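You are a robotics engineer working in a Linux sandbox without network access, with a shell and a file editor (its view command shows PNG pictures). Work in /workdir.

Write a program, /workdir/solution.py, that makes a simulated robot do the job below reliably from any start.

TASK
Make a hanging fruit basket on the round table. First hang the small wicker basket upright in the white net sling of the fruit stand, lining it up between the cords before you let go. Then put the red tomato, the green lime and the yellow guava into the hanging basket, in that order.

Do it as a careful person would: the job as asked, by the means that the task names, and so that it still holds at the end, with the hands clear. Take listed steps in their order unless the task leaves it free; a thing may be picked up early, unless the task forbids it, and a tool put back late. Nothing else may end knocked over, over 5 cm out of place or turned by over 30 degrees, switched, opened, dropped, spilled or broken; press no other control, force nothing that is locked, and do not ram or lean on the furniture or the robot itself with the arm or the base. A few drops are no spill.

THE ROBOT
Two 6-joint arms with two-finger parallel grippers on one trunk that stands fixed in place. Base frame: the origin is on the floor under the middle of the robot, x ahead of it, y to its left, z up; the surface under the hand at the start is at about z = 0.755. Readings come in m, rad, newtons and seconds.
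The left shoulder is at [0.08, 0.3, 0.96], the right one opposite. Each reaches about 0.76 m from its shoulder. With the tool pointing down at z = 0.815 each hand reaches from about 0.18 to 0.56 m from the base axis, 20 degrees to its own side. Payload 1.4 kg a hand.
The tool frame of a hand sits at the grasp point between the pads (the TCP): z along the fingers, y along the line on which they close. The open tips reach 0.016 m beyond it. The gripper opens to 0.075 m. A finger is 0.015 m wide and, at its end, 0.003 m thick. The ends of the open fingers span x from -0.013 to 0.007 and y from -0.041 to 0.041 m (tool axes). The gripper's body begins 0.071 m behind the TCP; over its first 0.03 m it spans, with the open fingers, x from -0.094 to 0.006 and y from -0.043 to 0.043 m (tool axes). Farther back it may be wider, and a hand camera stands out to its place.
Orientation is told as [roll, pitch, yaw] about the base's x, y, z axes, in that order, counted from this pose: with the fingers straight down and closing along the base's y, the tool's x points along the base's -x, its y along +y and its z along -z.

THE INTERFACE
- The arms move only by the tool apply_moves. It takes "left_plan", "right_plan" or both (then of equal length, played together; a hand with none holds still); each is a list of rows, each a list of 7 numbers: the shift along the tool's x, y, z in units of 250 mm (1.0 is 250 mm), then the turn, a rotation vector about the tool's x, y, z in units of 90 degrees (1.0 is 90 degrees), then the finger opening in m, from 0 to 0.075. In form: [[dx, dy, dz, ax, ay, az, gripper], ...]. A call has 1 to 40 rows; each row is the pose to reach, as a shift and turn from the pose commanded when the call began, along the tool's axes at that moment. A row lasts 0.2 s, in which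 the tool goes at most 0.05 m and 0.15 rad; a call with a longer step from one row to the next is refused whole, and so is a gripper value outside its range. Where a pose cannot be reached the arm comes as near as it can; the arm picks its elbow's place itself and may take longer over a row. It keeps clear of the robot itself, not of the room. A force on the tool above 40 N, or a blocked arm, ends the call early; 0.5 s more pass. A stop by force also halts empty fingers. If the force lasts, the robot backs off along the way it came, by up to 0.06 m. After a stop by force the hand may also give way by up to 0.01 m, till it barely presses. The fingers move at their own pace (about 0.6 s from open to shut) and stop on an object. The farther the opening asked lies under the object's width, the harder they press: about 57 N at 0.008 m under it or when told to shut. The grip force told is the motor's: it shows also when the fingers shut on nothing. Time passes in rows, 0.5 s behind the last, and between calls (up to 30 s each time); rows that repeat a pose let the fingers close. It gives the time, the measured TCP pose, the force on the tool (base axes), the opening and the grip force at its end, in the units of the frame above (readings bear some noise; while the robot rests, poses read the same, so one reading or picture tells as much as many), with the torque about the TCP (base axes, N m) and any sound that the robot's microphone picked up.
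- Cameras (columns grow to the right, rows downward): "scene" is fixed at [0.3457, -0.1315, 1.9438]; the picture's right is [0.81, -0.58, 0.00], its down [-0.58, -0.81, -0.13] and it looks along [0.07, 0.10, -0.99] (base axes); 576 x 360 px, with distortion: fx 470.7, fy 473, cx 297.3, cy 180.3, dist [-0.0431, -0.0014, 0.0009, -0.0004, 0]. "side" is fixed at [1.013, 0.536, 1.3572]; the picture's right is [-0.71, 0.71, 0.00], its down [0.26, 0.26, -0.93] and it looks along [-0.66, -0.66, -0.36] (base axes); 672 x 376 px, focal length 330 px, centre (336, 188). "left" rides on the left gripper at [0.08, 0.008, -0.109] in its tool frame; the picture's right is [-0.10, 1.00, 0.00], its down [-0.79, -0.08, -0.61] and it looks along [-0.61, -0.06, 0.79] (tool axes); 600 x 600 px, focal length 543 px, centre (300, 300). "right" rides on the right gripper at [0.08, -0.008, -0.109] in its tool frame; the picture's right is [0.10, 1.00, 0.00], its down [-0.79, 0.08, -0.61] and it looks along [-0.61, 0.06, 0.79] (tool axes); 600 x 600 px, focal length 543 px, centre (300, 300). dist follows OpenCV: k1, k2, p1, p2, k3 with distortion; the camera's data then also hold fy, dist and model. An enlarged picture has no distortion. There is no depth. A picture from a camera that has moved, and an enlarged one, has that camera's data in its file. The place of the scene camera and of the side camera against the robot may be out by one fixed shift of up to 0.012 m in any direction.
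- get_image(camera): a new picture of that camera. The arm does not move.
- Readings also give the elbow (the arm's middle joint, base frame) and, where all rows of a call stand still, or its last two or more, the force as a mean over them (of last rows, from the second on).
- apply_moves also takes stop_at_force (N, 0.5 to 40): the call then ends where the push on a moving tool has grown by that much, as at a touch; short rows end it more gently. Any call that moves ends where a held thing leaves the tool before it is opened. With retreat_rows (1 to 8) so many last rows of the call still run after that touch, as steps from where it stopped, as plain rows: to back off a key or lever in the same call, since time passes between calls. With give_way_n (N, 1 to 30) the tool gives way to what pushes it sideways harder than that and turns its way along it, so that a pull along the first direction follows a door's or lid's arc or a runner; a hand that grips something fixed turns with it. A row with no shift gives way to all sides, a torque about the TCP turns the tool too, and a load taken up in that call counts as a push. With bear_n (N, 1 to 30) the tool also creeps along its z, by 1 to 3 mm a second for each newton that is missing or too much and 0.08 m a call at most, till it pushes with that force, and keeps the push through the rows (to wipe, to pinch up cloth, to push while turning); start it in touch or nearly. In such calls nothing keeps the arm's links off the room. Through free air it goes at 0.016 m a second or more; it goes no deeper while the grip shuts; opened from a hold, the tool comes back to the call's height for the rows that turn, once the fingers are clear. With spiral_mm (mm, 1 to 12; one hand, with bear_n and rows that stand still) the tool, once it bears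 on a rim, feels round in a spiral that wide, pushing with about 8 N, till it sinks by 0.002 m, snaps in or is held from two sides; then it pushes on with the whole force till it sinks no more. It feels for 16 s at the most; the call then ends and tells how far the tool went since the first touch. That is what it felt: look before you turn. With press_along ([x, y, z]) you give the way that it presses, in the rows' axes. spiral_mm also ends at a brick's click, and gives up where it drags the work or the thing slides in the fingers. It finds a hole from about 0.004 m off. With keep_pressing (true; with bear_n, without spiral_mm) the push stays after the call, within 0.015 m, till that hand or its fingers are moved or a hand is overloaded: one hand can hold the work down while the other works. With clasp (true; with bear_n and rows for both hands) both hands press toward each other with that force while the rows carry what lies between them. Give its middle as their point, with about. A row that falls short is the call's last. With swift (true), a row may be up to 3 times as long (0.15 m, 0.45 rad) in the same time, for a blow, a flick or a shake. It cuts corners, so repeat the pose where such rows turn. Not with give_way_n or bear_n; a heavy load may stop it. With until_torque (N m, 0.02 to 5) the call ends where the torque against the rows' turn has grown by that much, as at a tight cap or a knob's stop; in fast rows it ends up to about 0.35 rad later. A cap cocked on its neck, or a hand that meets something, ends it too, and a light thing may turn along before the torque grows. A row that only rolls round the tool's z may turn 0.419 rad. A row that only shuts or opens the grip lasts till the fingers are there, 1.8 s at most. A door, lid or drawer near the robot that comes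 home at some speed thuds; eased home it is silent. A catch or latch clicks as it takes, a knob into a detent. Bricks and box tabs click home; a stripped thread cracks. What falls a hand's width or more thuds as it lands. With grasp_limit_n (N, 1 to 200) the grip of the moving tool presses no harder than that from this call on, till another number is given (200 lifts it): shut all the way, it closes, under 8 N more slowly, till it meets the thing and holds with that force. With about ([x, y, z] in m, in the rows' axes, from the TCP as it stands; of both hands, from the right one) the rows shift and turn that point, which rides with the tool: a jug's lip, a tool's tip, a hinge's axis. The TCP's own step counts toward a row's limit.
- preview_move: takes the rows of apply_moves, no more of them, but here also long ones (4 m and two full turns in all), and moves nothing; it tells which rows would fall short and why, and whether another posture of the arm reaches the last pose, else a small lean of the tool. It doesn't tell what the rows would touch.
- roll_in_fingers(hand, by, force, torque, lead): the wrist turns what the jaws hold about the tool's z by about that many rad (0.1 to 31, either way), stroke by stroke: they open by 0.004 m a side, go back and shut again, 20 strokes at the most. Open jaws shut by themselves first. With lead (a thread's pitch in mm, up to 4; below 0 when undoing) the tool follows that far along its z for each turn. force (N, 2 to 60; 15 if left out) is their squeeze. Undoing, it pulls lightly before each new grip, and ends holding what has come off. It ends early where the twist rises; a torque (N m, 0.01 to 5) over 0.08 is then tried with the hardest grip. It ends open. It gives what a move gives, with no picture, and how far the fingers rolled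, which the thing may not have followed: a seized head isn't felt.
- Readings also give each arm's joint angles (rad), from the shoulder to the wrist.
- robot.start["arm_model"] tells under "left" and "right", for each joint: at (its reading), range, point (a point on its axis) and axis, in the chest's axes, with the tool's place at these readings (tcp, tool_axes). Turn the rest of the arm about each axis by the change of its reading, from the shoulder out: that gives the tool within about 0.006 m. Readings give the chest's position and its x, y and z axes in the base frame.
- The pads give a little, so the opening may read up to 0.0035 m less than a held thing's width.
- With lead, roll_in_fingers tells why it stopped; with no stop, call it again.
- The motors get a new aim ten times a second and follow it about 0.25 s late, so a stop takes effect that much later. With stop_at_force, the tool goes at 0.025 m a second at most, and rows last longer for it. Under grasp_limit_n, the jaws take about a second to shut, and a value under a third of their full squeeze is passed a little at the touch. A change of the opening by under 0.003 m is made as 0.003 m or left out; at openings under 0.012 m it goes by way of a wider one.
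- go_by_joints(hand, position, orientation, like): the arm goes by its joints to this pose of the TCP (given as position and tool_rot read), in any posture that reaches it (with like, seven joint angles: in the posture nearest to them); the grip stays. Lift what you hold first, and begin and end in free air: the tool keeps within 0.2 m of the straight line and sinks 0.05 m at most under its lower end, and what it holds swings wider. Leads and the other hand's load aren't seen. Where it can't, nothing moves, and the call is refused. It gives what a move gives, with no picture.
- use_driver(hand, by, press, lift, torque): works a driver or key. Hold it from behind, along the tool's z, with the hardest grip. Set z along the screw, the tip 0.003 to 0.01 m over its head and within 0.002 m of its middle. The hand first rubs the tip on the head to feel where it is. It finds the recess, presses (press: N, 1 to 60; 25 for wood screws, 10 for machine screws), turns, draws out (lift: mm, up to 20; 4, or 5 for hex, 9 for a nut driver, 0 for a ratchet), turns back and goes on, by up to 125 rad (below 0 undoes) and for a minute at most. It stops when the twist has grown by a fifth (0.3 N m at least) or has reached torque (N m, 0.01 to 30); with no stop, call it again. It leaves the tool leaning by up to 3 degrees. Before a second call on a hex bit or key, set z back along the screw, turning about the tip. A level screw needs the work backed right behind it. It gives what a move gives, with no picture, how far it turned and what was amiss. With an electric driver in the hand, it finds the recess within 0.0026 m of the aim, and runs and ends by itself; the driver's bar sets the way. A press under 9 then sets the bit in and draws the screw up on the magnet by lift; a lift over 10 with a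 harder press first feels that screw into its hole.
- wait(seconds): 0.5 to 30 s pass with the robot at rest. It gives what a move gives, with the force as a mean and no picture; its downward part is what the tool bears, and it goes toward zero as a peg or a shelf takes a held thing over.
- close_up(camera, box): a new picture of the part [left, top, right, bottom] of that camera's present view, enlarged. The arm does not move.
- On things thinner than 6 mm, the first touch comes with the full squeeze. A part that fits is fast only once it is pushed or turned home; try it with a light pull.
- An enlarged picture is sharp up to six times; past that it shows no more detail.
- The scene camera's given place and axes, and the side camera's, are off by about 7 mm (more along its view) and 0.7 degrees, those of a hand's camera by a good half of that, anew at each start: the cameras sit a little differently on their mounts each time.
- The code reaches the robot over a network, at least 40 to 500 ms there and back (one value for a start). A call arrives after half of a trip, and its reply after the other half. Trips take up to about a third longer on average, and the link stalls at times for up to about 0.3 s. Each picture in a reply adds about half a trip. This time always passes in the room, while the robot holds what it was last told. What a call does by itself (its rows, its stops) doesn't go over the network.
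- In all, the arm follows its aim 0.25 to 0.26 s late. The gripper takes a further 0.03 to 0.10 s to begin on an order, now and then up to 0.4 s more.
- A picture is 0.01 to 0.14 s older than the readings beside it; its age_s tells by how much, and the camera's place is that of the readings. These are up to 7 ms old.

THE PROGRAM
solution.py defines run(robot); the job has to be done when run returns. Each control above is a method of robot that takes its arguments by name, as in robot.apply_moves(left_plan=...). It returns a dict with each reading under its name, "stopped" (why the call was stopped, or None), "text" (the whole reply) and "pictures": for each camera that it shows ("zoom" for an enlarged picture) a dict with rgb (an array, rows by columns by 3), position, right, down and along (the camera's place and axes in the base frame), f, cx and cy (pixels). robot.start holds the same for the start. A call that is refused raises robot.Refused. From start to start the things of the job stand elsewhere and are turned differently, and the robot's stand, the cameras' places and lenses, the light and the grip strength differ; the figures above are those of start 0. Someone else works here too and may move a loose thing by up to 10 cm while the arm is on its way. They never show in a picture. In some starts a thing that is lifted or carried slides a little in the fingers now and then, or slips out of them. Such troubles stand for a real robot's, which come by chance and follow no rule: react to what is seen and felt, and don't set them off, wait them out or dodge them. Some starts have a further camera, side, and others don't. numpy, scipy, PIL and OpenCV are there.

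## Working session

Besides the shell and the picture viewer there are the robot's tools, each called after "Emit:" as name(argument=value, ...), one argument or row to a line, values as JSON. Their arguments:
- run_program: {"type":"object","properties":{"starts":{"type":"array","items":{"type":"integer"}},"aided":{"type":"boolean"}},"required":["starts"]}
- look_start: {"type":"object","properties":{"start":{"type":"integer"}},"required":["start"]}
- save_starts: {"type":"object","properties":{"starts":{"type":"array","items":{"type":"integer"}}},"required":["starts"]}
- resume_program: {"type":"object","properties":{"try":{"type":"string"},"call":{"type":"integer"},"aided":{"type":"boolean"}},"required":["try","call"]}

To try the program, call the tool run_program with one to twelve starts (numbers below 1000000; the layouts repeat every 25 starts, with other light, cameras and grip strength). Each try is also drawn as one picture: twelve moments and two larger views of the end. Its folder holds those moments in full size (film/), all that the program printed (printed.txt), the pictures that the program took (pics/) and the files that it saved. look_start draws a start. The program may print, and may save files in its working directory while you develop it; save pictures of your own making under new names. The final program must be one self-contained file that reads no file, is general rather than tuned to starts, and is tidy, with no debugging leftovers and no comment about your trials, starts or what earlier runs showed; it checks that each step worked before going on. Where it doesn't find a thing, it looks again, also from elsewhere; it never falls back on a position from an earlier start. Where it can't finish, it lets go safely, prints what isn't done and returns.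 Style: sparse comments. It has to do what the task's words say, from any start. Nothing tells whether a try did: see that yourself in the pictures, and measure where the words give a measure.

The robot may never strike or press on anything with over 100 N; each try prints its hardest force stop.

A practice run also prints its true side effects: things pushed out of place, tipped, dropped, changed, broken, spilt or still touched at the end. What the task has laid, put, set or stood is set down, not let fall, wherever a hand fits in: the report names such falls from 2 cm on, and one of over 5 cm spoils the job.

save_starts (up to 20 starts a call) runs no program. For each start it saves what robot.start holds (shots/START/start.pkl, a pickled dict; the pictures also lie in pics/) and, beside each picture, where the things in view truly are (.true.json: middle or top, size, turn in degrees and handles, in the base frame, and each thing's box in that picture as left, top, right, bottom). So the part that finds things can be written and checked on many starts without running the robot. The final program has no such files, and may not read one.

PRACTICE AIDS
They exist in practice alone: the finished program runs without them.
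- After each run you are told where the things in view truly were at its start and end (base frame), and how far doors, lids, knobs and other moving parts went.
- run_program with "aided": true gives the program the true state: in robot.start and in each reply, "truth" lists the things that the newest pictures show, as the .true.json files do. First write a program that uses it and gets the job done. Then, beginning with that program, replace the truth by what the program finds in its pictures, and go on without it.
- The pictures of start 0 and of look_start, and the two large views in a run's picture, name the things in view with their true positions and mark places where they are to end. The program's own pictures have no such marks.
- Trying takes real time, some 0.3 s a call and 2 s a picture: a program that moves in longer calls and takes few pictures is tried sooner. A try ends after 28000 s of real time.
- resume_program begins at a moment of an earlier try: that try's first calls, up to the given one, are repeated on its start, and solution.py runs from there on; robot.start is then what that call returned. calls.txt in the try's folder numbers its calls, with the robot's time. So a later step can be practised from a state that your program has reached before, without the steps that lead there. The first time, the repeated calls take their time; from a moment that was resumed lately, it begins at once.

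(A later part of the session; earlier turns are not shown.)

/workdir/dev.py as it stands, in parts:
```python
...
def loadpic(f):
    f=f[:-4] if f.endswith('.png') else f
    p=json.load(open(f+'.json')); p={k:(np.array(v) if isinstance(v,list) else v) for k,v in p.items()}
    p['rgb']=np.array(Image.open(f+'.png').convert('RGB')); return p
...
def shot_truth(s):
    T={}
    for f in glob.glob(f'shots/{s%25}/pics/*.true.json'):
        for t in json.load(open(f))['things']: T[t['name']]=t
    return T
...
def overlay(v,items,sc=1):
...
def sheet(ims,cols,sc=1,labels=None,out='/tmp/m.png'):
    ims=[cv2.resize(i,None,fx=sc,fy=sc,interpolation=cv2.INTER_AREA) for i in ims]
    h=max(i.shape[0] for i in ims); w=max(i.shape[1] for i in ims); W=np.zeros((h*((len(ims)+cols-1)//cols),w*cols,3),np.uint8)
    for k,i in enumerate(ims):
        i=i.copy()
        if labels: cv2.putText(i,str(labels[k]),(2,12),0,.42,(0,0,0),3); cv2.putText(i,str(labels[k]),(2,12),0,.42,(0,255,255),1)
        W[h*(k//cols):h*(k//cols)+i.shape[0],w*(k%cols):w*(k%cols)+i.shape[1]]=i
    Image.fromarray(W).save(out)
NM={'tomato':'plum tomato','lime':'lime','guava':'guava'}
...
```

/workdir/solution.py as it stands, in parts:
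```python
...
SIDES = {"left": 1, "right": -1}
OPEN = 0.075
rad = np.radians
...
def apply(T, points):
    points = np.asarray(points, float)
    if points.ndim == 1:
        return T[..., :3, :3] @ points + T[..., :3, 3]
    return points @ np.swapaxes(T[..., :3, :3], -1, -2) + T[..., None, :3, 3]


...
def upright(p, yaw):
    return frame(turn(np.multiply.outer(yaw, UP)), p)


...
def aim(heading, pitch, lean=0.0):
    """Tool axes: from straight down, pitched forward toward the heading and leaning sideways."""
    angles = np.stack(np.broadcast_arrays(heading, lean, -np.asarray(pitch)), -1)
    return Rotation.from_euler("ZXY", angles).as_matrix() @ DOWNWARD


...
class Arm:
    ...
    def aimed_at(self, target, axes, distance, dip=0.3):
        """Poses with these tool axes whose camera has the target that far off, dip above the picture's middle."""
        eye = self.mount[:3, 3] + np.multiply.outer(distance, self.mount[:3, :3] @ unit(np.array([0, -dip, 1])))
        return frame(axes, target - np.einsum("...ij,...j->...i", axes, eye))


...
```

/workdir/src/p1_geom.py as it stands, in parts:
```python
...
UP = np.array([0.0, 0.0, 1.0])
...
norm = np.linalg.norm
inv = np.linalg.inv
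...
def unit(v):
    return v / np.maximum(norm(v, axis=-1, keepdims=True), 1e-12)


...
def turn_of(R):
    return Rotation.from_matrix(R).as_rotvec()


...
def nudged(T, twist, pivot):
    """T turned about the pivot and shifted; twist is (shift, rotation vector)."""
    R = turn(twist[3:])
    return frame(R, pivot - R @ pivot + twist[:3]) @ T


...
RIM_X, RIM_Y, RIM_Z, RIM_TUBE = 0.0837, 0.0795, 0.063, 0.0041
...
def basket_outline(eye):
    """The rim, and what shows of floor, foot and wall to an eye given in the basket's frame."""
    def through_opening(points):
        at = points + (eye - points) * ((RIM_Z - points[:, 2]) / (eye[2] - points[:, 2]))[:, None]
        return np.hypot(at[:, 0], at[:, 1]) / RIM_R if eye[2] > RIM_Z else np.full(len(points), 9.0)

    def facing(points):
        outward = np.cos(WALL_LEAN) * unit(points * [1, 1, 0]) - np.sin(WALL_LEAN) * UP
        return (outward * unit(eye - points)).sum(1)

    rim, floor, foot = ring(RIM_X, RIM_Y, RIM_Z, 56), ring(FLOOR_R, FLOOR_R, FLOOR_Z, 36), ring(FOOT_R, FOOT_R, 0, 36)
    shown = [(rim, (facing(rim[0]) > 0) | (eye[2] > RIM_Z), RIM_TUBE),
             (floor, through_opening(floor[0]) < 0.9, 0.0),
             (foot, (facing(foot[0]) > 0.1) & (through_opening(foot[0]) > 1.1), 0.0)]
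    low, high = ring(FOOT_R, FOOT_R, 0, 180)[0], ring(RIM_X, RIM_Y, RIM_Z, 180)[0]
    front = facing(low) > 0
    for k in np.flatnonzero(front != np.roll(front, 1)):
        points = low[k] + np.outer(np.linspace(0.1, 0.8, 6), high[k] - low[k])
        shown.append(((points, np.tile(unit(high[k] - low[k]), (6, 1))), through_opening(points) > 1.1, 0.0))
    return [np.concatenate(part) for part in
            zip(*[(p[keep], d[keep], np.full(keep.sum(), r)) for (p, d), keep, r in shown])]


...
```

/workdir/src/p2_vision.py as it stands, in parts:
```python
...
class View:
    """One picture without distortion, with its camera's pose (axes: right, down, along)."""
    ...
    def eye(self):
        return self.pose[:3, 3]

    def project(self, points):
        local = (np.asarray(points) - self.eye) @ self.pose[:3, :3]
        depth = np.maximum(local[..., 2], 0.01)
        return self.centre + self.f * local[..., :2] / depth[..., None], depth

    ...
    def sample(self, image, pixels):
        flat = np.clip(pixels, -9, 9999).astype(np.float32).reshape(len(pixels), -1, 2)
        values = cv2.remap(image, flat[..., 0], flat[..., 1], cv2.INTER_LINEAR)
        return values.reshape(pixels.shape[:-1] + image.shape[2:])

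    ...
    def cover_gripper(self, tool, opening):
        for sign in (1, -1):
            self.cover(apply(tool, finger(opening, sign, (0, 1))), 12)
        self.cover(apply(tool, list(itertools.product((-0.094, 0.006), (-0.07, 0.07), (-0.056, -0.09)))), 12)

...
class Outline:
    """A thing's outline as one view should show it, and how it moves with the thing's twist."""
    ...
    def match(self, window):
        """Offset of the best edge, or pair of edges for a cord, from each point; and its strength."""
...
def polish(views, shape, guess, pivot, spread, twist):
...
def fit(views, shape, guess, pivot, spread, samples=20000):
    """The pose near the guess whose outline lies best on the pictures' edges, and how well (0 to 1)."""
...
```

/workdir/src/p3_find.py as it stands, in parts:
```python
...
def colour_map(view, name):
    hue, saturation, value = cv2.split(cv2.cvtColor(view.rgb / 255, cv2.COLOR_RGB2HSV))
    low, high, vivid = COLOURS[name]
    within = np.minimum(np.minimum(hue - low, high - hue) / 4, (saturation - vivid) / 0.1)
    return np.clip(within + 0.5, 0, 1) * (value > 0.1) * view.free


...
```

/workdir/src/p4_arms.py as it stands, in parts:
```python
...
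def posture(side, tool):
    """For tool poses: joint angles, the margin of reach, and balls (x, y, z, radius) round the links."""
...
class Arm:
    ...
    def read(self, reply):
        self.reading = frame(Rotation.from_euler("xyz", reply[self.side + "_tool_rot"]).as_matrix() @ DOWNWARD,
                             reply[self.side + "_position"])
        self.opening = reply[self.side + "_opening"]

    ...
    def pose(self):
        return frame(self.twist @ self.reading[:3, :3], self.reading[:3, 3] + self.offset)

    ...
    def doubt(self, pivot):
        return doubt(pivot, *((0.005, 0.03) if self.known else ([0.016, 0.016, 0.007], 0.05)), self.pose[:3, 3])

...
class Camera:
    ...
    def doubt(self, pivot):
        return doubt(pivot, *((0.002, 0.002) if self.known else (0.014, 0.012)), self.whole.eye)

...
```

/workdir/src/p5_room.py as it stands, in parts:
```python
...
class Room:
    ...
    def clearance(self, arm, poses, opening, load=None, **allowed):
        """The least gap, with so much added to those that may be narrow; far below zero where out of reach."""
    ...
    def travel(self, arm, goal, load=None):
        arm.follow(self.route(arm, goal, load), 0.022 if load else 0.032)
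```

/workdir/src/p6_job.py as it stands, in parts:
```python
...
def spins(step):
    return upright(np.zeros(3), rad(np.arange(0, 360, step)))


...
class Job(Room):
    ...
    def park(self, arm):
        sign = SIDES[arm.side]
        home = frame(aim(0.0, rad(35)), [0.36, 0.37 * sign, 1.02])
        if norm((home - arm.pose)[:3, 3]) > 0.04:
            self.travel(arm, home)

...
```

```bash
cd /workdir; cat > /tmp/t4.py <<'E'
exec(open('dev.py').read())
ims=[];labs=[]
for s in (4,7):
    T=shot_truth(s); fs=sorted(glob.glob(f'runs/013_start{s}/pics/*zoom.png'))
    for f,n in zip(fs[:3]+fs[4:],list(NM)*2):
        v=View(loadpic(f)); c=np.array(T[NM[n]]['centre']); d=norm(c-v.eye)
        im=np.clip(v.rgb,0,255).astype(np.uint8)
        m=(colour_map(v,n)>.5).astype(np.uint8); m=cv2.morphologyEx(m,cv2.MORPH_OPEN,np.ones((9,9),np.uint8))
        cs=cv2.findContours(m,cv2.RETR_EXTERNAL,cv2.CHAIN_APPROX_NONE)[0]
        if not cs: continue
        k=max(cs,key=cv2.contourArea); r=cv2.minAreaRect(k); e=cv2.fitEllipse(k)
        dep=v.project(c)[1]
        cv2.drawContours(im,[k],0,(0,255,255),1); ims.append(im[:360,im.shape[1]//2-170:im.shape[1]//2+170]); labs.append('%s %.1f %.1f | %.1f %.1f'%(n,*np.sort(r[1])*dep/v.f*1e3,*np.sort(e[1])*dep/v.f*1e3))
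        print(s,labs[-1],'px/mm %.1f'%(v.f/dep/1e3))
sheet(ims,6,.9,labs)
E
python /tmp/t4.py
```

```text
4 tomato 44.4 67.3 | 43.8 66.2 px/mm 2.6
4 lime 41.6 45.1 | 42.0 45.5 px/mm 2.4
4 guava 41.0 44.6 | 40.8 45.7 px/mm 2.5
4 tomato 42.7 65.0 | 39.6 66.0 px/mm 1.9
4 lime 26.2 42.1 | 27.2 45.2 px/mm 2.3
4 guava 39.4 44.0 | 37.7 45.4 px/mm 1.9
7 tomato 44.7 66.9 | 44.2 67.0 px/mm 2.5
7 lime 41.2 45.5 | 41.8 45.8 px/mm 2.4
7 guava 42.5 47.8 | 42.0 48.6 px/mm 2.4
7 tomato 46.5 67.7 | 43.7 68.6 px/mm 1.9
7 lime 17.8 43.9 | 17.6 48.0 px/mm 2.3
7 guava 36.5 43.3 | 37.1 43.9 px/mm 2.2
```

View /tmp/m.png

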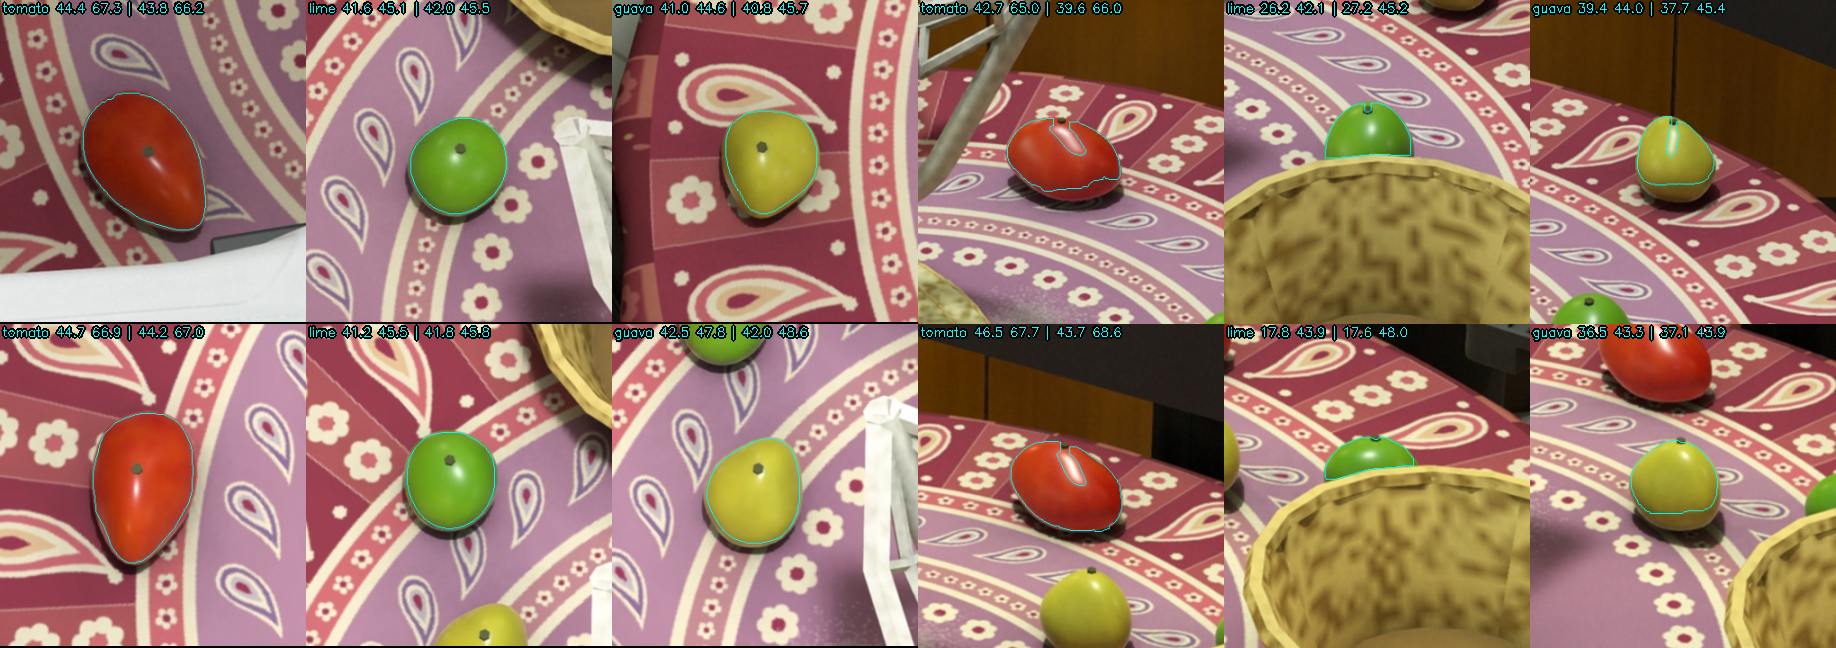

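```bash
cd /workdir; cat > src/e7.py <<'E'


import pickle
def run(robot):
    job=Job(robot); T={t['name']:t for t in robot.start['truth']}
    u=np.array([-1,1,0])/2**.5
    job.things['stand']=upright(np.array(T['macrame banana stand']['centre'])-.062*u-[0,0,.18],rad(135))
    job.things['basket']=upright(np.array(T['bread basket']['centre'])-[0,0,.034],rad(T['bread basket']['yaw']))
    for a,b in (('tomato','plum tomato'),('lime','lime'),('guava','guava')): job.things[a]=upright(T[b]['centre'],rad(T[b]['yaw']))
    rng=np.random.default_rng(1); out=[]
    for arm in job.arms[::-1]:
        done=0
        for k in range(400):
            kind=['stand','low','basket'][done%3]
            tgt={'stand':apply(job.seat,[-.01,0,0]),'low':apply(job.things['stand'],[.03,0,.07]),'basket':apply(job.things['basket'],BASKET_MIDDLE)}[kind]
            nat=np.arctan2(tgt[1]-.3*SIDES[arm.side],tgt[0]-.06)
            P=arm.aimed_at(tgt,aim(nat+rng.uniform(-1,1,20),rad(rng.uniform(10,60,20)),rng.uniform(-.2,.2,20)),rng.uniform(.24,.4,20),.27)
            c=job.clearance(arm,P,OPEN,table=-.03)
            if c.max()<.025: continue
            try: job.travel(arm,P[np.flatnonzero(c>=.025)[0]])
            except Setback as e: print(e); continue
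            r=robot.get_image(camera=arm.side)
            out.append((arm.side,kind,r['pictures'][arm.side],arm.reading,arm.command,arm.mount,{t['name']:t for t in r['truth']}))
            done+=1
            if done==15: break
        job.park(arm)
    pickle.dump((out,job.things),open('cal.pkl','wb'))
E
cat src/p[1-6]*.py src/e7.py > solution.py
```

```text
(no output)
```

Emit:
run_program(
  starts=[0,7,18],
  aided=true,
)

```text
start 0: the program ran to its end; ended at 114 s after 62 calls; force stops 0; side effects: none; picture: runs/014_start0/film.png
truly, at the start (base frame, m): bread basket middle [0.53, 0.17, 0.789], turned -48.0 degrees; macrame banana stand middle [0.543, -0.119, 0.939], turned 135.0 degrees; plum tomato middle [0.334, -0.116, 0.778], turned 18.0 degrees; lime middle [0.412, 0.096, 0.777], turned 79.0 degrees; guava middle [0.245, -0.028, 0.777], turned -75.0 degrees; straw mat middle [0.61, -0.128, 0.757], turned 135.0 degrees; shopping note middle [0.731, 0.066, 0.755], its own corners [[0.796, 0.075, 0.755], [0.696, 0.121, 0.755], [0.666, 0.058, 0.755], [0.766, 0.011, 0.756]], 100% lying open
truly, at the end (base frame, m): bread basket middle [0.53, 0.17, 0.789], turned -48.0 degrees; macrame banana stand middle [0.543, -0.119, 0.939], turned 135.0 degrees; plum tomato middle [0.334, -0.116, 0.778], turned 18.0 degrees; lime middle [0.412, 0.096, 0.777], turned 79.0 degrees; guava middle [0.245, -0.028, 0.777], turned -75.0 degrees; straw mat middle [0.61, -0.128, 0.757], turned 135.0 degrees

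start 7: the program ran to its end; ended at 104 s after 62 calls; force stops 0; side effects: none; picture: runs/014_start7/film.png
truly, at the start (base frame, m): bread basket middle [0.454, 0.236, 0.789], turned 52.0 degrees; macrame banana stand middle [0.507, -0.083, 0.939], turned 135.0 degrees; plum tomato middle [0.255, -0.019, 0.778], turned 88.0 degrees; lime middle [0.338, 0.143, 0.777], turned 83.0 degrees; guava middle [0.363, 0.06, 0.777], turned -119.0 degrees; straw mat middle [0.575, -0.093, 0.757], turned 135.0 degrees; shopping note middle [0.696, 0.102, 0.755], its own corners [[0.76, 0.11, 0.755], [0.661, 0.157, 0.755], [0.631, 0.093, 0.755], [0.731, 0.047, 0.756]], 100% lying open
truly, at the end (base frame, m): bread basket middle [0.446, 0.172, 0.789], turned 50.0 degrees; macrame banana stand middle [0.507, -0.083, 0.939], turned 135.0 degrees; plum tomato middle [0.255, -0.019, 0.778], turned 88.0 degrees; lime middle [0.338, 0.143, 0.777], turned 83.0 degrees; guava middle [0.363, 0.06, 0.777], turned -119.0 degrees; straw mat middle [0.575, -0.093, 0.757], turned 135.0 degrees

start 18: the program ran to its end; ended at 117 s after 62 calls; force stops 0; side effects: none; picture: runs/014_start18/film.png
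truly, at the start (base frame, m): bread basket middle [0.566, 0.198, 0.789], turned 135.0 degrees; macrame banana stand middle [0.578, -0.083, 0.939], turned 135.0 degrees; plum tomato middle [0.276, 0.014, 0.778], turned -82.0 degrees; lime middle [0.37, 0.095, 0.777], turned 112.0 degrees; guava middle [0.409, 0.027, 0.777], turned 133.0 degrees; straw mat middle [0.646, -0.093, 0.757], turned 135.0 degrees; shopping note middle [0.766, 0.102, 0.755], its own corners [[0.831, 0.11, 0.755], [0.731, 0.157, 0.755], [0.702, 0.093, 0.755], [0.801, 0.047, 0.756]], 100% lying open
truly, at the end (base frame, m): bread basket middle [0.566, 0.198, 0.789], turned 135.0 degrees; macrame banana stand middle [0.578, -0.083, 0.939], turned 135.0 degrees; plum tomato middle [0.276, 0.014, 0.778], turned -82.0 degrees; lime middle [0.37, 0.095, 0.777], turned 112.0 degrees; guava middle [0.409, 0.027, 0.777], turned 133.0 degrees
```

```bash
cd /workdir; cat > /tmp/t5.py <<'E'
exec(open('dev.py').read())
res={}
for s in (0,7,18):
    out,things=pickle.load(open(f'runs/014_start{s}/cal.pkl','rb')); B=things['basket']
    for side,kind,pic,reading,cmd,mnt,T in out:
        if 'bread basket' in T: B=upright(np.array(T['bread basket']['centre'])-[0,0,.034],rad(T['bread basket']['yaw']))
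        def both(eye):
            parts=[]
            for sh,P in ((stand_outline,things['stand']),(basket_outline,B)):
                p,d,r=sh(apply(inv(P),eye)); parts.append((apply(P,p),d@P[:3,:3].T,r))
            return [np.concatenate(x) for x in zip(*parts)]
        v=View(pic); reading=v.pose@inv(mnt); v.cover_gripper(reading,OPEN); tcp=reading[:3,3]
        def vis(eye):
            p,d,r=both(eye); px,dep=v.project(p); k=(px>-60).all(1)&(px<660).all(1)&(dep>.1); return p[k],d[k],r[k]
        seen,q=fit([v],vis,np.eye(4),tcp,doubt(tcp,.008,.05),60000)
        o=Outline(v,vis,seen,tcp); off,st=o.match(3); H=(o.slope.T*(st**2*.5))@o.slope
        true=inv(seen)@reading; e=np.r_[true[:3,3]-tcp,turn_of(true[:3,:3]@reading[:3,:3].T)]
        sd=np.sqrt(np.diag(inv(H+inv(doubt(tcp,.008,.05)))))
        res.setdefault((s,side),[]).append((reading,cmd,e,H,q))
        if s==0: print(s,side,kind[:3],'q%.2f'%q,tcp.round(2),posture(side,reading)[0].round(1),(e[:3]*1e3).round(0),np.degrees(e[3:]).round(1),'sd %.1f %.1f'%(sd[:3].max()*1e3,np.degrees(sd[3:].max())))
pickle.dump(res,open('/tmp/cal.pkl','wb'))
E
python /tmp/t5.py
```

```text
0 right sta q0.33 [ 0.4  -0.16  1.07] [ 0.4 -0.2  1.8  0.7  1.5 -0. ] [-0. -4. -3.] [-2.1  3.1  1.2] sd 1.1 0.2
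0 right low q0.32 [ 0.48 -0.24  0.89] [-0.1  0.3  2.   0.2  0.8 -0.6] [-2. -1.  1.] [-0.3  1.8  0.8] sd 1.0 0.3
0 right bas q0.30 [0.43 0.1  0.87] [0.9 0.6 1.6 0.1 1.8 0.2] [ 7. -2. -9.] [-4.2  2.8 -1.4] sd 3.8 2.3
0 right sta q0.36 [ 0.33 -0.11  1.06] [ 0.9 -0.3  1.9  0.7  2.2  0.4] [ 2. -5. -3.] [-3.8  3.   1.6] sd 1.3 0.2
0 right low q0.35 [ 0.37 -0.04  0.97] [0.9 0.5 1.3 1.3 2.3 1.2] [-0. -8.  1.] [-3.3  3.2  0.9] sd 1.1 0.2
0 right bas q0.34 [0.31 0.1  0.92] [1.2 0.5 1.6 0.6 2.2 0.6] [ 3. -5. -6.] [-4.2  2.4 -2.9] sd 6.2 1.6
0 right sta q0.33 [ 0.35 -0.05  1.08] [0.9 0.2 1.3 1.2 2.3 1. ] [-3. -2. -4.] [-3.1  3.4  0.6] sd 1.3 0.2
0 right low q0.32 [ 0.5  -0.26  0.89] [-0.2  0.5  1.8  0.5  0.7 -0.8] [-1.  2.  5.] [-0.   2.   0.3] sd 0.9 0.2
0 right bas q0.42 [0.42 0.06 0.85] [ 0.8  0.5  2.  -0.4  1.7  0. ] [  6.   0. -10.] [-3.9  1.9 -1.4] sd 3.9 2.1
0 right sta q0.30 [ 0.4  -0.15  1.08] [0.4 0.  1.5 1.  1.5 0.1] [-3. -2. -5.] [-1.6  2.4  1.3] sd 0.9 0.2
0 right low q0.35 [ 0.45 -0.21  0.94] [ 0.2  0.1  2.   0.3  1.4 -0.2] [-1. -3. -1.] [-1.6  2.6  2.1] sd 0.9 0.2
0 right bas q0.33 [0.4  0.1  0.93] [0.9 0.6 1.2 0.7 1.8 0.4] [ 7. -0. -9.] [-4.2  3.  -1.2] sd 4.6 2.1
0 right sta q0.28 [ 0.46 -0.17  1.05] [ 0.1  0.1  1.6  0.7  0.9 -0.6] [-2. -1.  0.] [-1.2  1.8  0.6] sd 0.9 0.2
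0 right low q0.32 [ 0.46 -0.22  1.01] [ 0.1  0.4  1.2  1.2  1.3 -0.2] [-2. -5.  4.] [-0.3  2.4  1.6] sd 0.6 0.2
0 right bas q0.34 [0.39 0.1  0.9 ] [1.  0.6 1.6 0.3 1.9 0.5] [ 4. -4. -7.] [-4.2  3.  -1.6] sd 4.9 2.0
0 left sta q0.30 [ 0.36 -0.    1.05] [ 0.9 -0.1  1.9  0.3  1.8  0.4] [4. 6. 1.] [1.5 0.2 1.3] sd 1.3 0.3
0 left low q0.35 [ 0.34 -0.08  0.92] [1.1 0.4 1.8 0.2 2.2 0.6] [0. 9. 5.] [ 1.  -0.6  1.3] sd 1.1 0.3
0 left bas q0.31 [0.45 0.15 0.9 ] [0.5 0.4 1.7 0.7 1.9 0.5] [1. 8. 1.] [-0.  -0.7  1.3] sd 3.4 2.4
0 left sta q0.36 [0.47 0.08 1.07] [ 0.3  0.3  1.2  0.9  0.9 -0.7] [ 3. -0.  4.] [2.1 0.9 0.9] sd 1.4 0.3
0 left low q0.36 [0.54 0.1  0.91] [ 0.2  0.6  1.5  0.5  0.7 -1.1] [3. 4. 5.] [1.4 0.8 0.7] sd 1.4 0.3
0 left bas q0.33 [0.43 0.25 0.95] [ 0.1  0.2  1.7  0.8  1.3 -0.6] [ 2. -4. -1.] [1.1 0.4 1.7] sd 1.4 0.3
0 left sta q0.35 [ 0.3  -0.02  1.08] [1.2 0.1 1.5 0.9 2.3 0.5] [1. 2. 8.] [ 2.4 -0.3  1.5] sd 1.6 0.2
0 left low q0.36 [0.58 0.11 0.9 ] [ 0.1  1.   0.9  1.   0.6 -1.4] [4. 4. 4.] [1.3 0.7 0.3] sd 1.6 0.3
0 left bas q0.31 [0.43 0.18 0.94] [0.4 0.3 1.6 0.9 1.7 0. ] [ 4. 11.  1.] [-0.3 -0.3  1.3] sd 1.5 0.8
0 left sta q0.36 [0.43 0.09 1.05] [ 0.4  0.   1.7  0.6  1.  -0.6] [ 4. -0.  3.] [1.4 0.8 1. ] sd 1.5 0.3
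0 left low q0.35 [ 0.36 -0.12  0.9 ] [1.2 0.6 1.5 0.4 2.4 0.6] [-1.  7.  5.] [ 1.2 -1.1  1.3] sd 1.2 0.3
0 left bas q0.34 [0.48 0.36 0.91] [-0.4  0.7  1.3  1.3  0.8 -1.5] [-1. -2.  0.] [0.1 1.2 0.6] sd 1.0 0.2
0 left sta q0.37 [ 0.41 -0.02  1.08] [0.7 0.3 1.3 0.8 1.6 0.3] [4. 5. 7.] [2.7 1.5 1.1] sd 0.8 0.2
0 left low q0.33 [ 0.4  -0.11  0.91] [1.  0.6 1.5 0.4 2.2 0.8] [-2.  9.  4.] [ 1.3 -0.6  1.7] sd 1.0 0.3
0 left bas q0.31 [0.43 0.24 1.02] [ 0.2  0.4  1.2  1.4  1.5 -0.4] [-0.  2. -2.] [ 1.1 -1.1 -0.1] sd 2.3 0.7
```

```bash
cd /workdir; cat > /tmp/t6.py <<'E'
exec(open('dev.py').read())
res=pickle.load(open('/tmp/cal.pkl','rb'))
def jac(side,T):
    q,_,links=posture(side,T); tcp=T[:3,3]; elbow,fore,wrist=links[0,:3],links[1,:3],links[2,:3]; sw=unit(links[3,:3]-wrist)
    m=np.array([.06,.3*SIDES[side],.96]); out=unit((wrist-m)*[1,1,0]); et=np.cross(UP,out)
    ax=[UP,et,et,et,sw,T[:3,2]]; pt=[m,m+.02*out,elbow,fore,wrist,wrist]
    J=np.array([np.r_[np.cross(a,tcp-p),a] for a,p in zip(ax,pt)]).T
    masses=[(0.4,(m+elbow)/2,2),(0.7,elbow,2),(.4,(elbow+fore)/2,3),(.4,fore,3),(.4,wrist,5),(.8,apply(T,[-.04,0,-.09]),6)]
    tau=np.array([sum(np.cross(c-pt[i],-9.81*ms*UP)@ax[i] for ms,c,k in masses if i<k) for i in range(6)])
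    return J,tau
def design(model,side,T,cmd):
    J,tau=jac(side,T); R=T[:3,:3]; B=np.kron(np.eye(2),R)
    cols={'base':np.eye(6)*[.01,.01,.01,.05,.05,.05],'tool':B*[.004,.004,.004,.04,.04,.04],'joint':J*[.01,.01,.01,.04,.04,.04],'grav':J*tau*[0,.003,.003,.02,.02,.02],'sign':J*np.sign(tau)*[0,0,0,.01,.01,.01],
      'fric':J*np.sign(np.linalg.lstsq(J,np.r_[(cmd-T)[:3,3],turn_of(cmd[:3,:3]@R.T)],rcond=None)[0])*.005}
    return np.hstack([cols[k] for k in model]),np.concatenate([np.abs(cols[k]).max(0)*0+1 for k in model])
for model in (['base'],['tool'],['joint'],['joint','tool'],['joint','tool','grav'],['joint','tool','sign'],['joint','tool','fric'],['joint','tool','base']):
    errs=[];ps=[]
    for (s,side),rows in res.items():
        A=[design(model,side,r[0],r[1])[0] for r in rows]; W=[inv(inv(r[3]+1e-3*np.eye(6))+np.diag([.001]*3+[.004]*3)**2) for r in rows]
        def solve(idx): return np.linalg.solve(np.eye(A[0].shape[1])+sum(A[i].T@W[i]@A[i] for i in idx),sum(A[i].T@W[i]@rows[i][2] for i in idx))
        ps.append(solve(range(len(rows))))
        for i,r in enumerate(rows):
            if i%3==2: continue
            errs.append(r[2]-A[i]@solve([k for k in range(len(rows)) if k!=i]))
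    e=np.array(errs); print(model,(np.sqrt((e[:,:3]**2).mean(0))*1e3).round(1),np.degrees(np.sqrt((e[:,3:]**2).mean(0))).round(2))
    if model in(['joint','tool'],['joint'],['joint','tool','grav']): print(np.array(ps).round(2))
E
python /tmp/t6.py
```

```text
['base'] [3.2 3.8 3.8] [1.3  0.86 0.85]
['tool'] [4.  2.7 3.9] [1.94 1.36 0.84]
['joint'] [5.4 4.  3.7] [0.73 0.59 0.81]
[[-1.71  3.15 -4.96  1.89  0.47 -0.98]
 [ 0.4   0.13 -1.91  0.77  0.53 -0.08]
 [ 2.61 -2.86  3.3  -1.61 -0.14 -0.07]
 [ 0.69 -0.93  2.49 -0.36 -0.36  1.09]
 [ 2.2  -1.71  1.16 -1.07  0.03 -0.09]
 [-0.1   2.95 -2.81  1.08  0.63  1.11]]
['joint', 'tool'] [4.1 3.3 3.2] [0.73 0.62 0.79]
[[-2.02  2.1  -2.43  1.46  0.6  -0.45 -1.35  0.23  0.26  0.21  0.22 -0.55]
 [-0.17  0.32  0.99  0.14  0.46  0.09 -2.01  0.81 -1.13 -0.19 -0.01 -0.26]
 [ 0.96 -1.34  1.99 -1.56 -0.06  0.21  0.67  1.68 -1.48 -0.02 -0.07 -0.52]
 [ 0.45  0.12  3.17 -0.79 -0.39  0.55 -0.17  0.17 -2.01 -0.2   0.08  0.48]
 [ 0.   -1.77 -0.61 -0.66  0.16  0.36  1.18  2.62  0.67 -0.02  0.   -0.79]
 [ 0.13  1.82 -1.53  0.9   0.5   0.59 -0.43  0.1   0.7  -0.12  0.33  0.55]]
['joint', 'tool', 'grav'] [3.7 3.1 2.7] [0.71 0.7  0.7 ]
[[-2.01  1.16 -2.48  1.21  0.63 -0.46 -1.15  0.18  0.46  0.25  0.28 -0.54  0.    0.34 -0.07  0.74 -0.44 -0.06]
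 [-0.19  1.06  1.    0.12  0.49  0.08 -1.96  0.78 -1.18 -0.17 -0.01 -0.26  0.   -0.25 -0.14  0.1  -0.13 -0.02]
 [ 0.58 -5.2   1.59 -1.37 -0.11  0.27  0.56  2.16 -1.14 -0.16 -0.01 -0.68  0.    1.43  0.86 -0.66  0.6   0.03]
 [ 0.42  0.61  1.84 -0.96 -0.32  0.5   0.01  0.04 -2.22 -0.13  0.19  0.49  0.   -0.1   0.77  0.36 -1.06  0.08]
 [-0.01 -4.83  0.45 -0.52  0.19  0.32  0.55  2.54  1.21 -0.04 -0.16 -0.78  0.    0.9  -0.04 -0.04  2.07  0.11]
 [ 0.04  2.64 -1.19  0.35  0.61  0.5   0.02 -0.13  0.15 -0.03  0.57  0.56  0.   -0.07 -0.49  1.   -2.27  0.11]]
['joint', 'tool', 'sign'] [4.1 3.2 3.3] [0.71 0.62 0.79]
['joint', 'tool', 'fric'] [3.8 3.3 3.2] [0.7  0.61 0.78]
['joint', 'tool', 'base'] [2.7 3.3 2.5] [0.66 0.56 0.86]
```

```bash
cd /workdir; cat > /tmp/t7.py <<'E'
exec(open('dev.py').read())
for f,s in (('runs/013_start4/pics/004_zoom',4),('runs/013_start7/pics/004_zoom',7),('runs/012_start0/pics/003_zoom',0),*[(f'runs/004_start{s}/pics/003_zoom',s) for s in (0,4,8,15)]):
    v=View(loadpic(f)); T=shot_truth(s)['bread basket']; g=upright(np.array(T['centre'])-[0,0,.034],0); pv=apply(g,BASKET_MIDDLE)
    sp=doubt(pv,.01,.01,v.eye)
    p,q=fit([v],basket_outline,g,pv,sp); pv=apply(p,BASKET_MIDDLE)
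    r=[polish([v],basket_outline,p@S,pv,sp,np.zeros(6)) for S in spins(15)[:12]]
    print(s,'%.1f px/mm'%(v.f/norm(v.eye-pv)/1e3),'true',T['yaw']%180,'best',15*np.argmax([x[1] for x in r]),np.array([x[2] for x in r]).round(2))
E
python /tmp/t7.py
```

```text
4 1.6 px/mm true 135.0 best 150 [0.27 0.29 0.28 0.26 0.22 0.23 0.24 0.21 0.18 0.23 0.31 0.3 ]
7 1.6 px/mm true 52.0 best 0 [0.26 0.23 0.22 0.2  0.24 0.2  0.23 0.22 0.22 0.2  0.23 0.22]
0 0.5 px/mm true 132.0 best 15 [0.32 0.34 0.31 0.32 0.29 0.3  0.3  0.3  0.33 0.31 0.32 0.33]
0 1.7 px/mm true 132.0 best 0 [0.31 0.3  0.29 0.26 0.27 0.28 0.28 0.27 0.26 0.27 0.3  0.27]
4 1.7 px/mm true 135.0 best 150 [0.28 0.26 0.27 0.25 0.25 0.25 0.27 0.27 0.29 0.29 0.3  0.26]
8 1.6 px/mm true 139.0 best 15 [0.27 0.29 0.24 0.25 0.23 0.26 0.26 0.24 0.25 0.24 0.25 0.29]
15 1.7 px/mm true 154.0 best 165 [0.25 0.22 0.24 0.21 0.24 0.23 0.22 0.21 0.23 0.23 0.26 0.26]
```

```bash
cd /workdir; cat > /tmp/t8.py <<'E'
exec(open('dev.py').read())
ims=[]
for f,s in (('runs/013_start4/pics/004_zoom',4),('runs/013_start7/pics/004_zoom',7),*[(f'runs/004_start{s}/pics/003_zoom',s) for s in (0,4,8,15)]):
    v=View(loadpic(f)); T=shot_truth(s)['bread basket']; g=upright(np.array(T['centre'])-[0,0,.034],rad(T['yaw'])); pv=apply(g,BASKET_MIDDLE)
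    p,q=fit([v],basket_outline,g,pv,doubt(pv,[.012,.012,.002],.003)); 
    a,r=np.meshgrid(np.linspace(0,2*np.pi,1200),np.linspace(.095,.068,109))
    px=v.project(apply(p,np.stack([r*np.cos(a),r*np.sin(a),0*r+RIM_Z],-1).reshape(-1,3)))[0].reshape(109,1200,2)
    im=np.clip(v.sample(v.rgb,px),0,255).astype(np.uint8)
    for rr in (.09,.085,.08,.075): im[int((.095-rr)*4000),::4]=(0,255,255)
    ims.append(im)
sheet(ims,1,1.3)
E
python /tmp/t8.py
```

```text
(no output)
```

View /tmp/m.png

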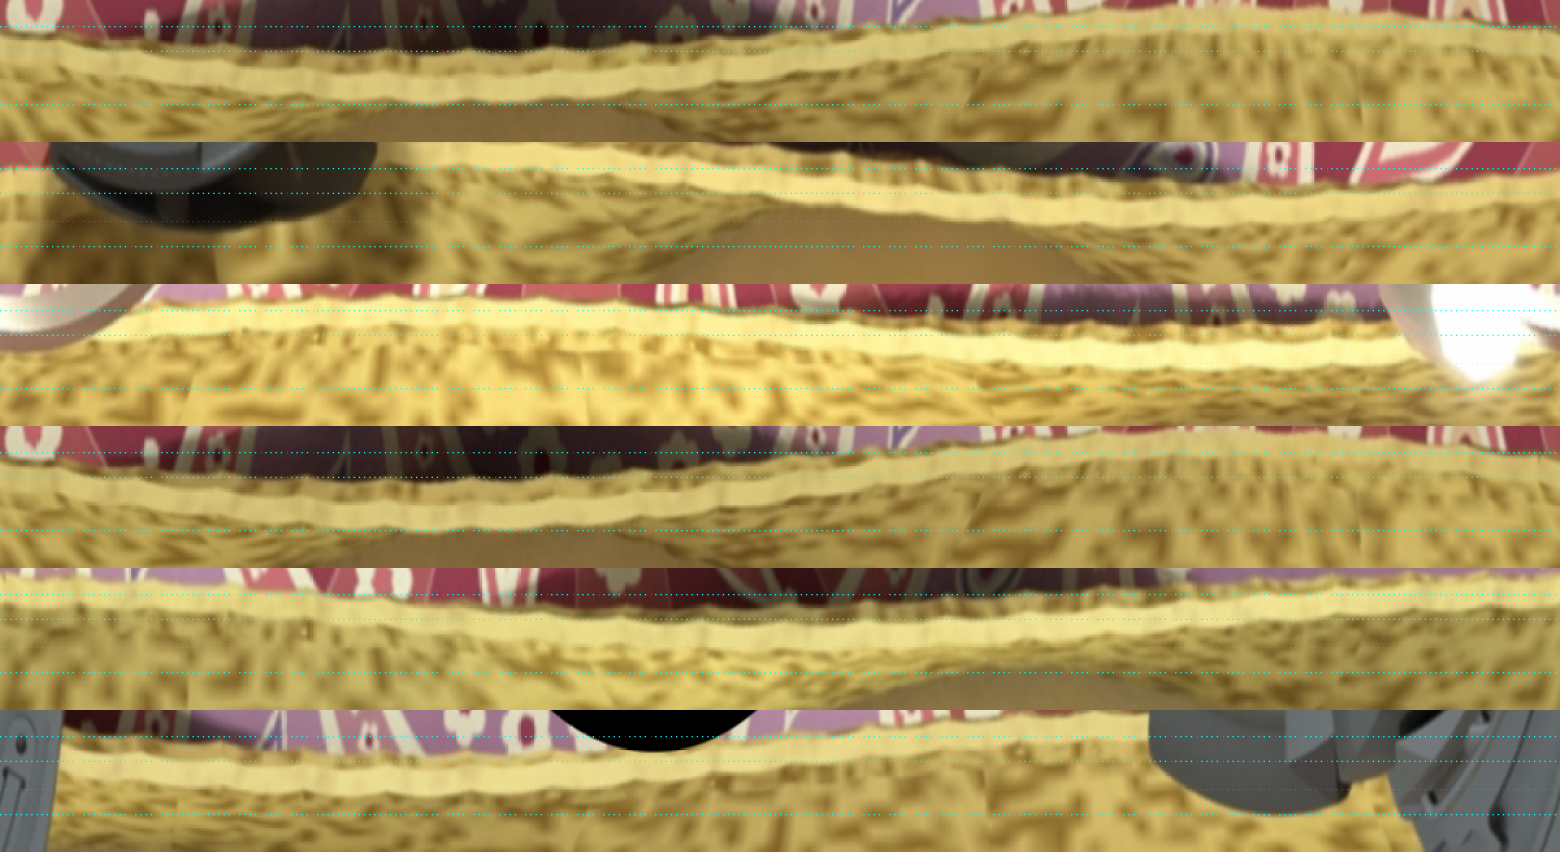

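```bash
cd /workdir; sed -i 's/^RIM_X, RIM_Y, RIM_Z, RIM_TUBE = .*/RIM_R, RIM_Z, RIM_TUBE = 0.0835, 0.063, 0.0041/; s/^RIM_R, FOOT_R, FLOOR_R, FLOOR_Z = .*/FOOT_R, FLOOR_R, FLOOR_Z = 0.061, 0.058, 0.004/; s/ring(RIM_X, RIM_Y, RIM_Z/ring(RIM_R, RIM_R, RIM_Z/g' src/p1_geom.py; cat > /tmp/t9.py <<'E'
exec(open('dev.py').read())
data=[]
for f,s in (('runs/013_start4/pics/004_zoom',4),('runs/013_start7/pics/004_zoom',7),*[(f'runs/004_start{s}/pics/{k}_zoom',s) for s in (0,4,8,15) for k in ('003','004')]):
    v=View(loadpic(f)); T=shot_truth(s)['bread basket']; g=upright(np.array(T['centre'])-[0,0,.034],0); pv=apply(g,BASKET_MIDDLE)
    data.append([v,g,pv,doubt(pv,.01,.01,v.eye)])
for s in (0,7,18):
    out,things=pickle.load(open(f'runs/014_start{s}/cal.pkl','rb'))
    for side,kind,pic,reading,cmd,mnt,T in out:
        if kind!='basket': continue
        v=View(pic); reading=v.pose@inv(mnt); v.cover_gripper(reading,OPEN); g=upright(np.array(T['bread basket']['centre'])-[0,0,.034],0); pv=apply(g,BASKET_MIDDLE)
        data.append([v,g,pv,doubt(pv,.005,.05,reading[:3,3])])
for d in data:
    v,g,pv,sp=d; p,q=fit([v],basket_outline,g,pv,sp); d.append(np.r_[apply(p@inv(g),pv)-pv,turn_of(p[:3,:3]@g[:3,:3].T)])
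def total(keep=False):
    r=[polish([v],basket_outline,g,pv,sp,t) for v,g,pv,sp,t in data]
    if keep:
        for d,x in zip(data,r): d[4]=x[0]
    return np.mean([x[2] for x in r[:10]]),np.mean([x[2] for x in r[10:]])
G=globals()
for it in range(2):
  for k,st in (('RIM_TUBE',.0004),('RIM_R',.0007),('FLOOR_R',.001),('FOOT_R',.001),('FLOOR_Z',.0015),('RIM_Z',.0015)):
    c=G[k]; sc=[]
    for j in (-2,-1,0,1,2): G[k]=c+j*st; sc.append(total())
    G[k]=c+(np.argmax(np.sum(sc,1))-2)*st; total(True); print(k,round(G[k],4),np.array(sc).T.round(3).tolist(),flush=True)
rng=[d[4][:3]@unit(d[2]-d[0].eye) for d in data]; print('range err',(np.array(rng)*1e3).round(0))
sheet([overlay(v,[(basket_outline,nudged(g,t,pv),(0,255,255))])[:360] for v,g,pv,sp,t in data[:3]+data[10::5]],3,1)
E
time python /tmp/t9.py
```

```text
RIM_TUBE 0.0041 [[0.232, 0.243, 0.287, 0.291, 0.281], [0.3, 0.313, 0.328, 0.32, 0.312]]
RIM_R 0.0849 [[0.246, 0.244, 0.286, 0.311, 0.316], [0.308, 0.318, 0.327, 0.33, 0.327]]
FLOOR_R 0.058 [[0.265, 0.291, 0.316, 0.301, 0.287], [0.309, 0.323, 0.328, 0.318, 0.312]]
FOOT_R 0.063 [[0.313, 0.317, 0.316, 0.321, 0.317], [0.327, 0.326, 0.328, 0.332, 0.337]]
FLOOR_Z 0.004 [[0.287, 0.297, 0.317, 0.308, 0.298], [0.317, 0.333, 0.339, 0.331, 0.321]]
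RIM_Z 0.063 [[0.288, 0.307, 0.317, 0.304, 0.282], [0.292, 0.321, 0.34, 0.329, 0.282]]
RIM_TUBE 0.0045 [[0.251, 0.265, 0.317, 0.328, 0.299], [0.308, 0.325, 0.34, 0.331, 0.32]]
RIM_R 0.0849 [[0.288, 0.322, 0.328, 0.321, 0.302], [0.316, 0.326, 0.335, 0.328, 0.321]]
FLOOR_R 0.058 [[0.273, 0.294, 0.328, 0.322, 0.306], [0.312, 0.323, 0.335, 0.33, 0.323]]
FOOT_R 0.064 [[0.327, 0.326, 0.328, 0.335, 0.327], [0.322, 0.327, 0.335, 0.333, 0.327]]
FLOOR_Z 0.004 [[0.303, 0.314, 0.336, 0.324, 0.317], [0.31, 0.322, 0.333, 0.324, 0.313]]
RIM_Z 0.063 [[0.294, 0.325, 0.336, 0.3, 0.282], [0.296, 0.326, 0.333, 0.315, 0.285]]
range err [ 2. -3. -3. -4.  2.  1. -4. -1. -3. -5.  6.  1.  3. -0.  6.  3.  2.  5. -1.  1. -4. -6. -3.  2. -1.  4.  4.  6.  3.  1. -6. -1. -6.  2. -3. -0.  1.  1.  4. -0.]
real	1m0.362s
user	1m7.479s
sys	0m2.132s
```

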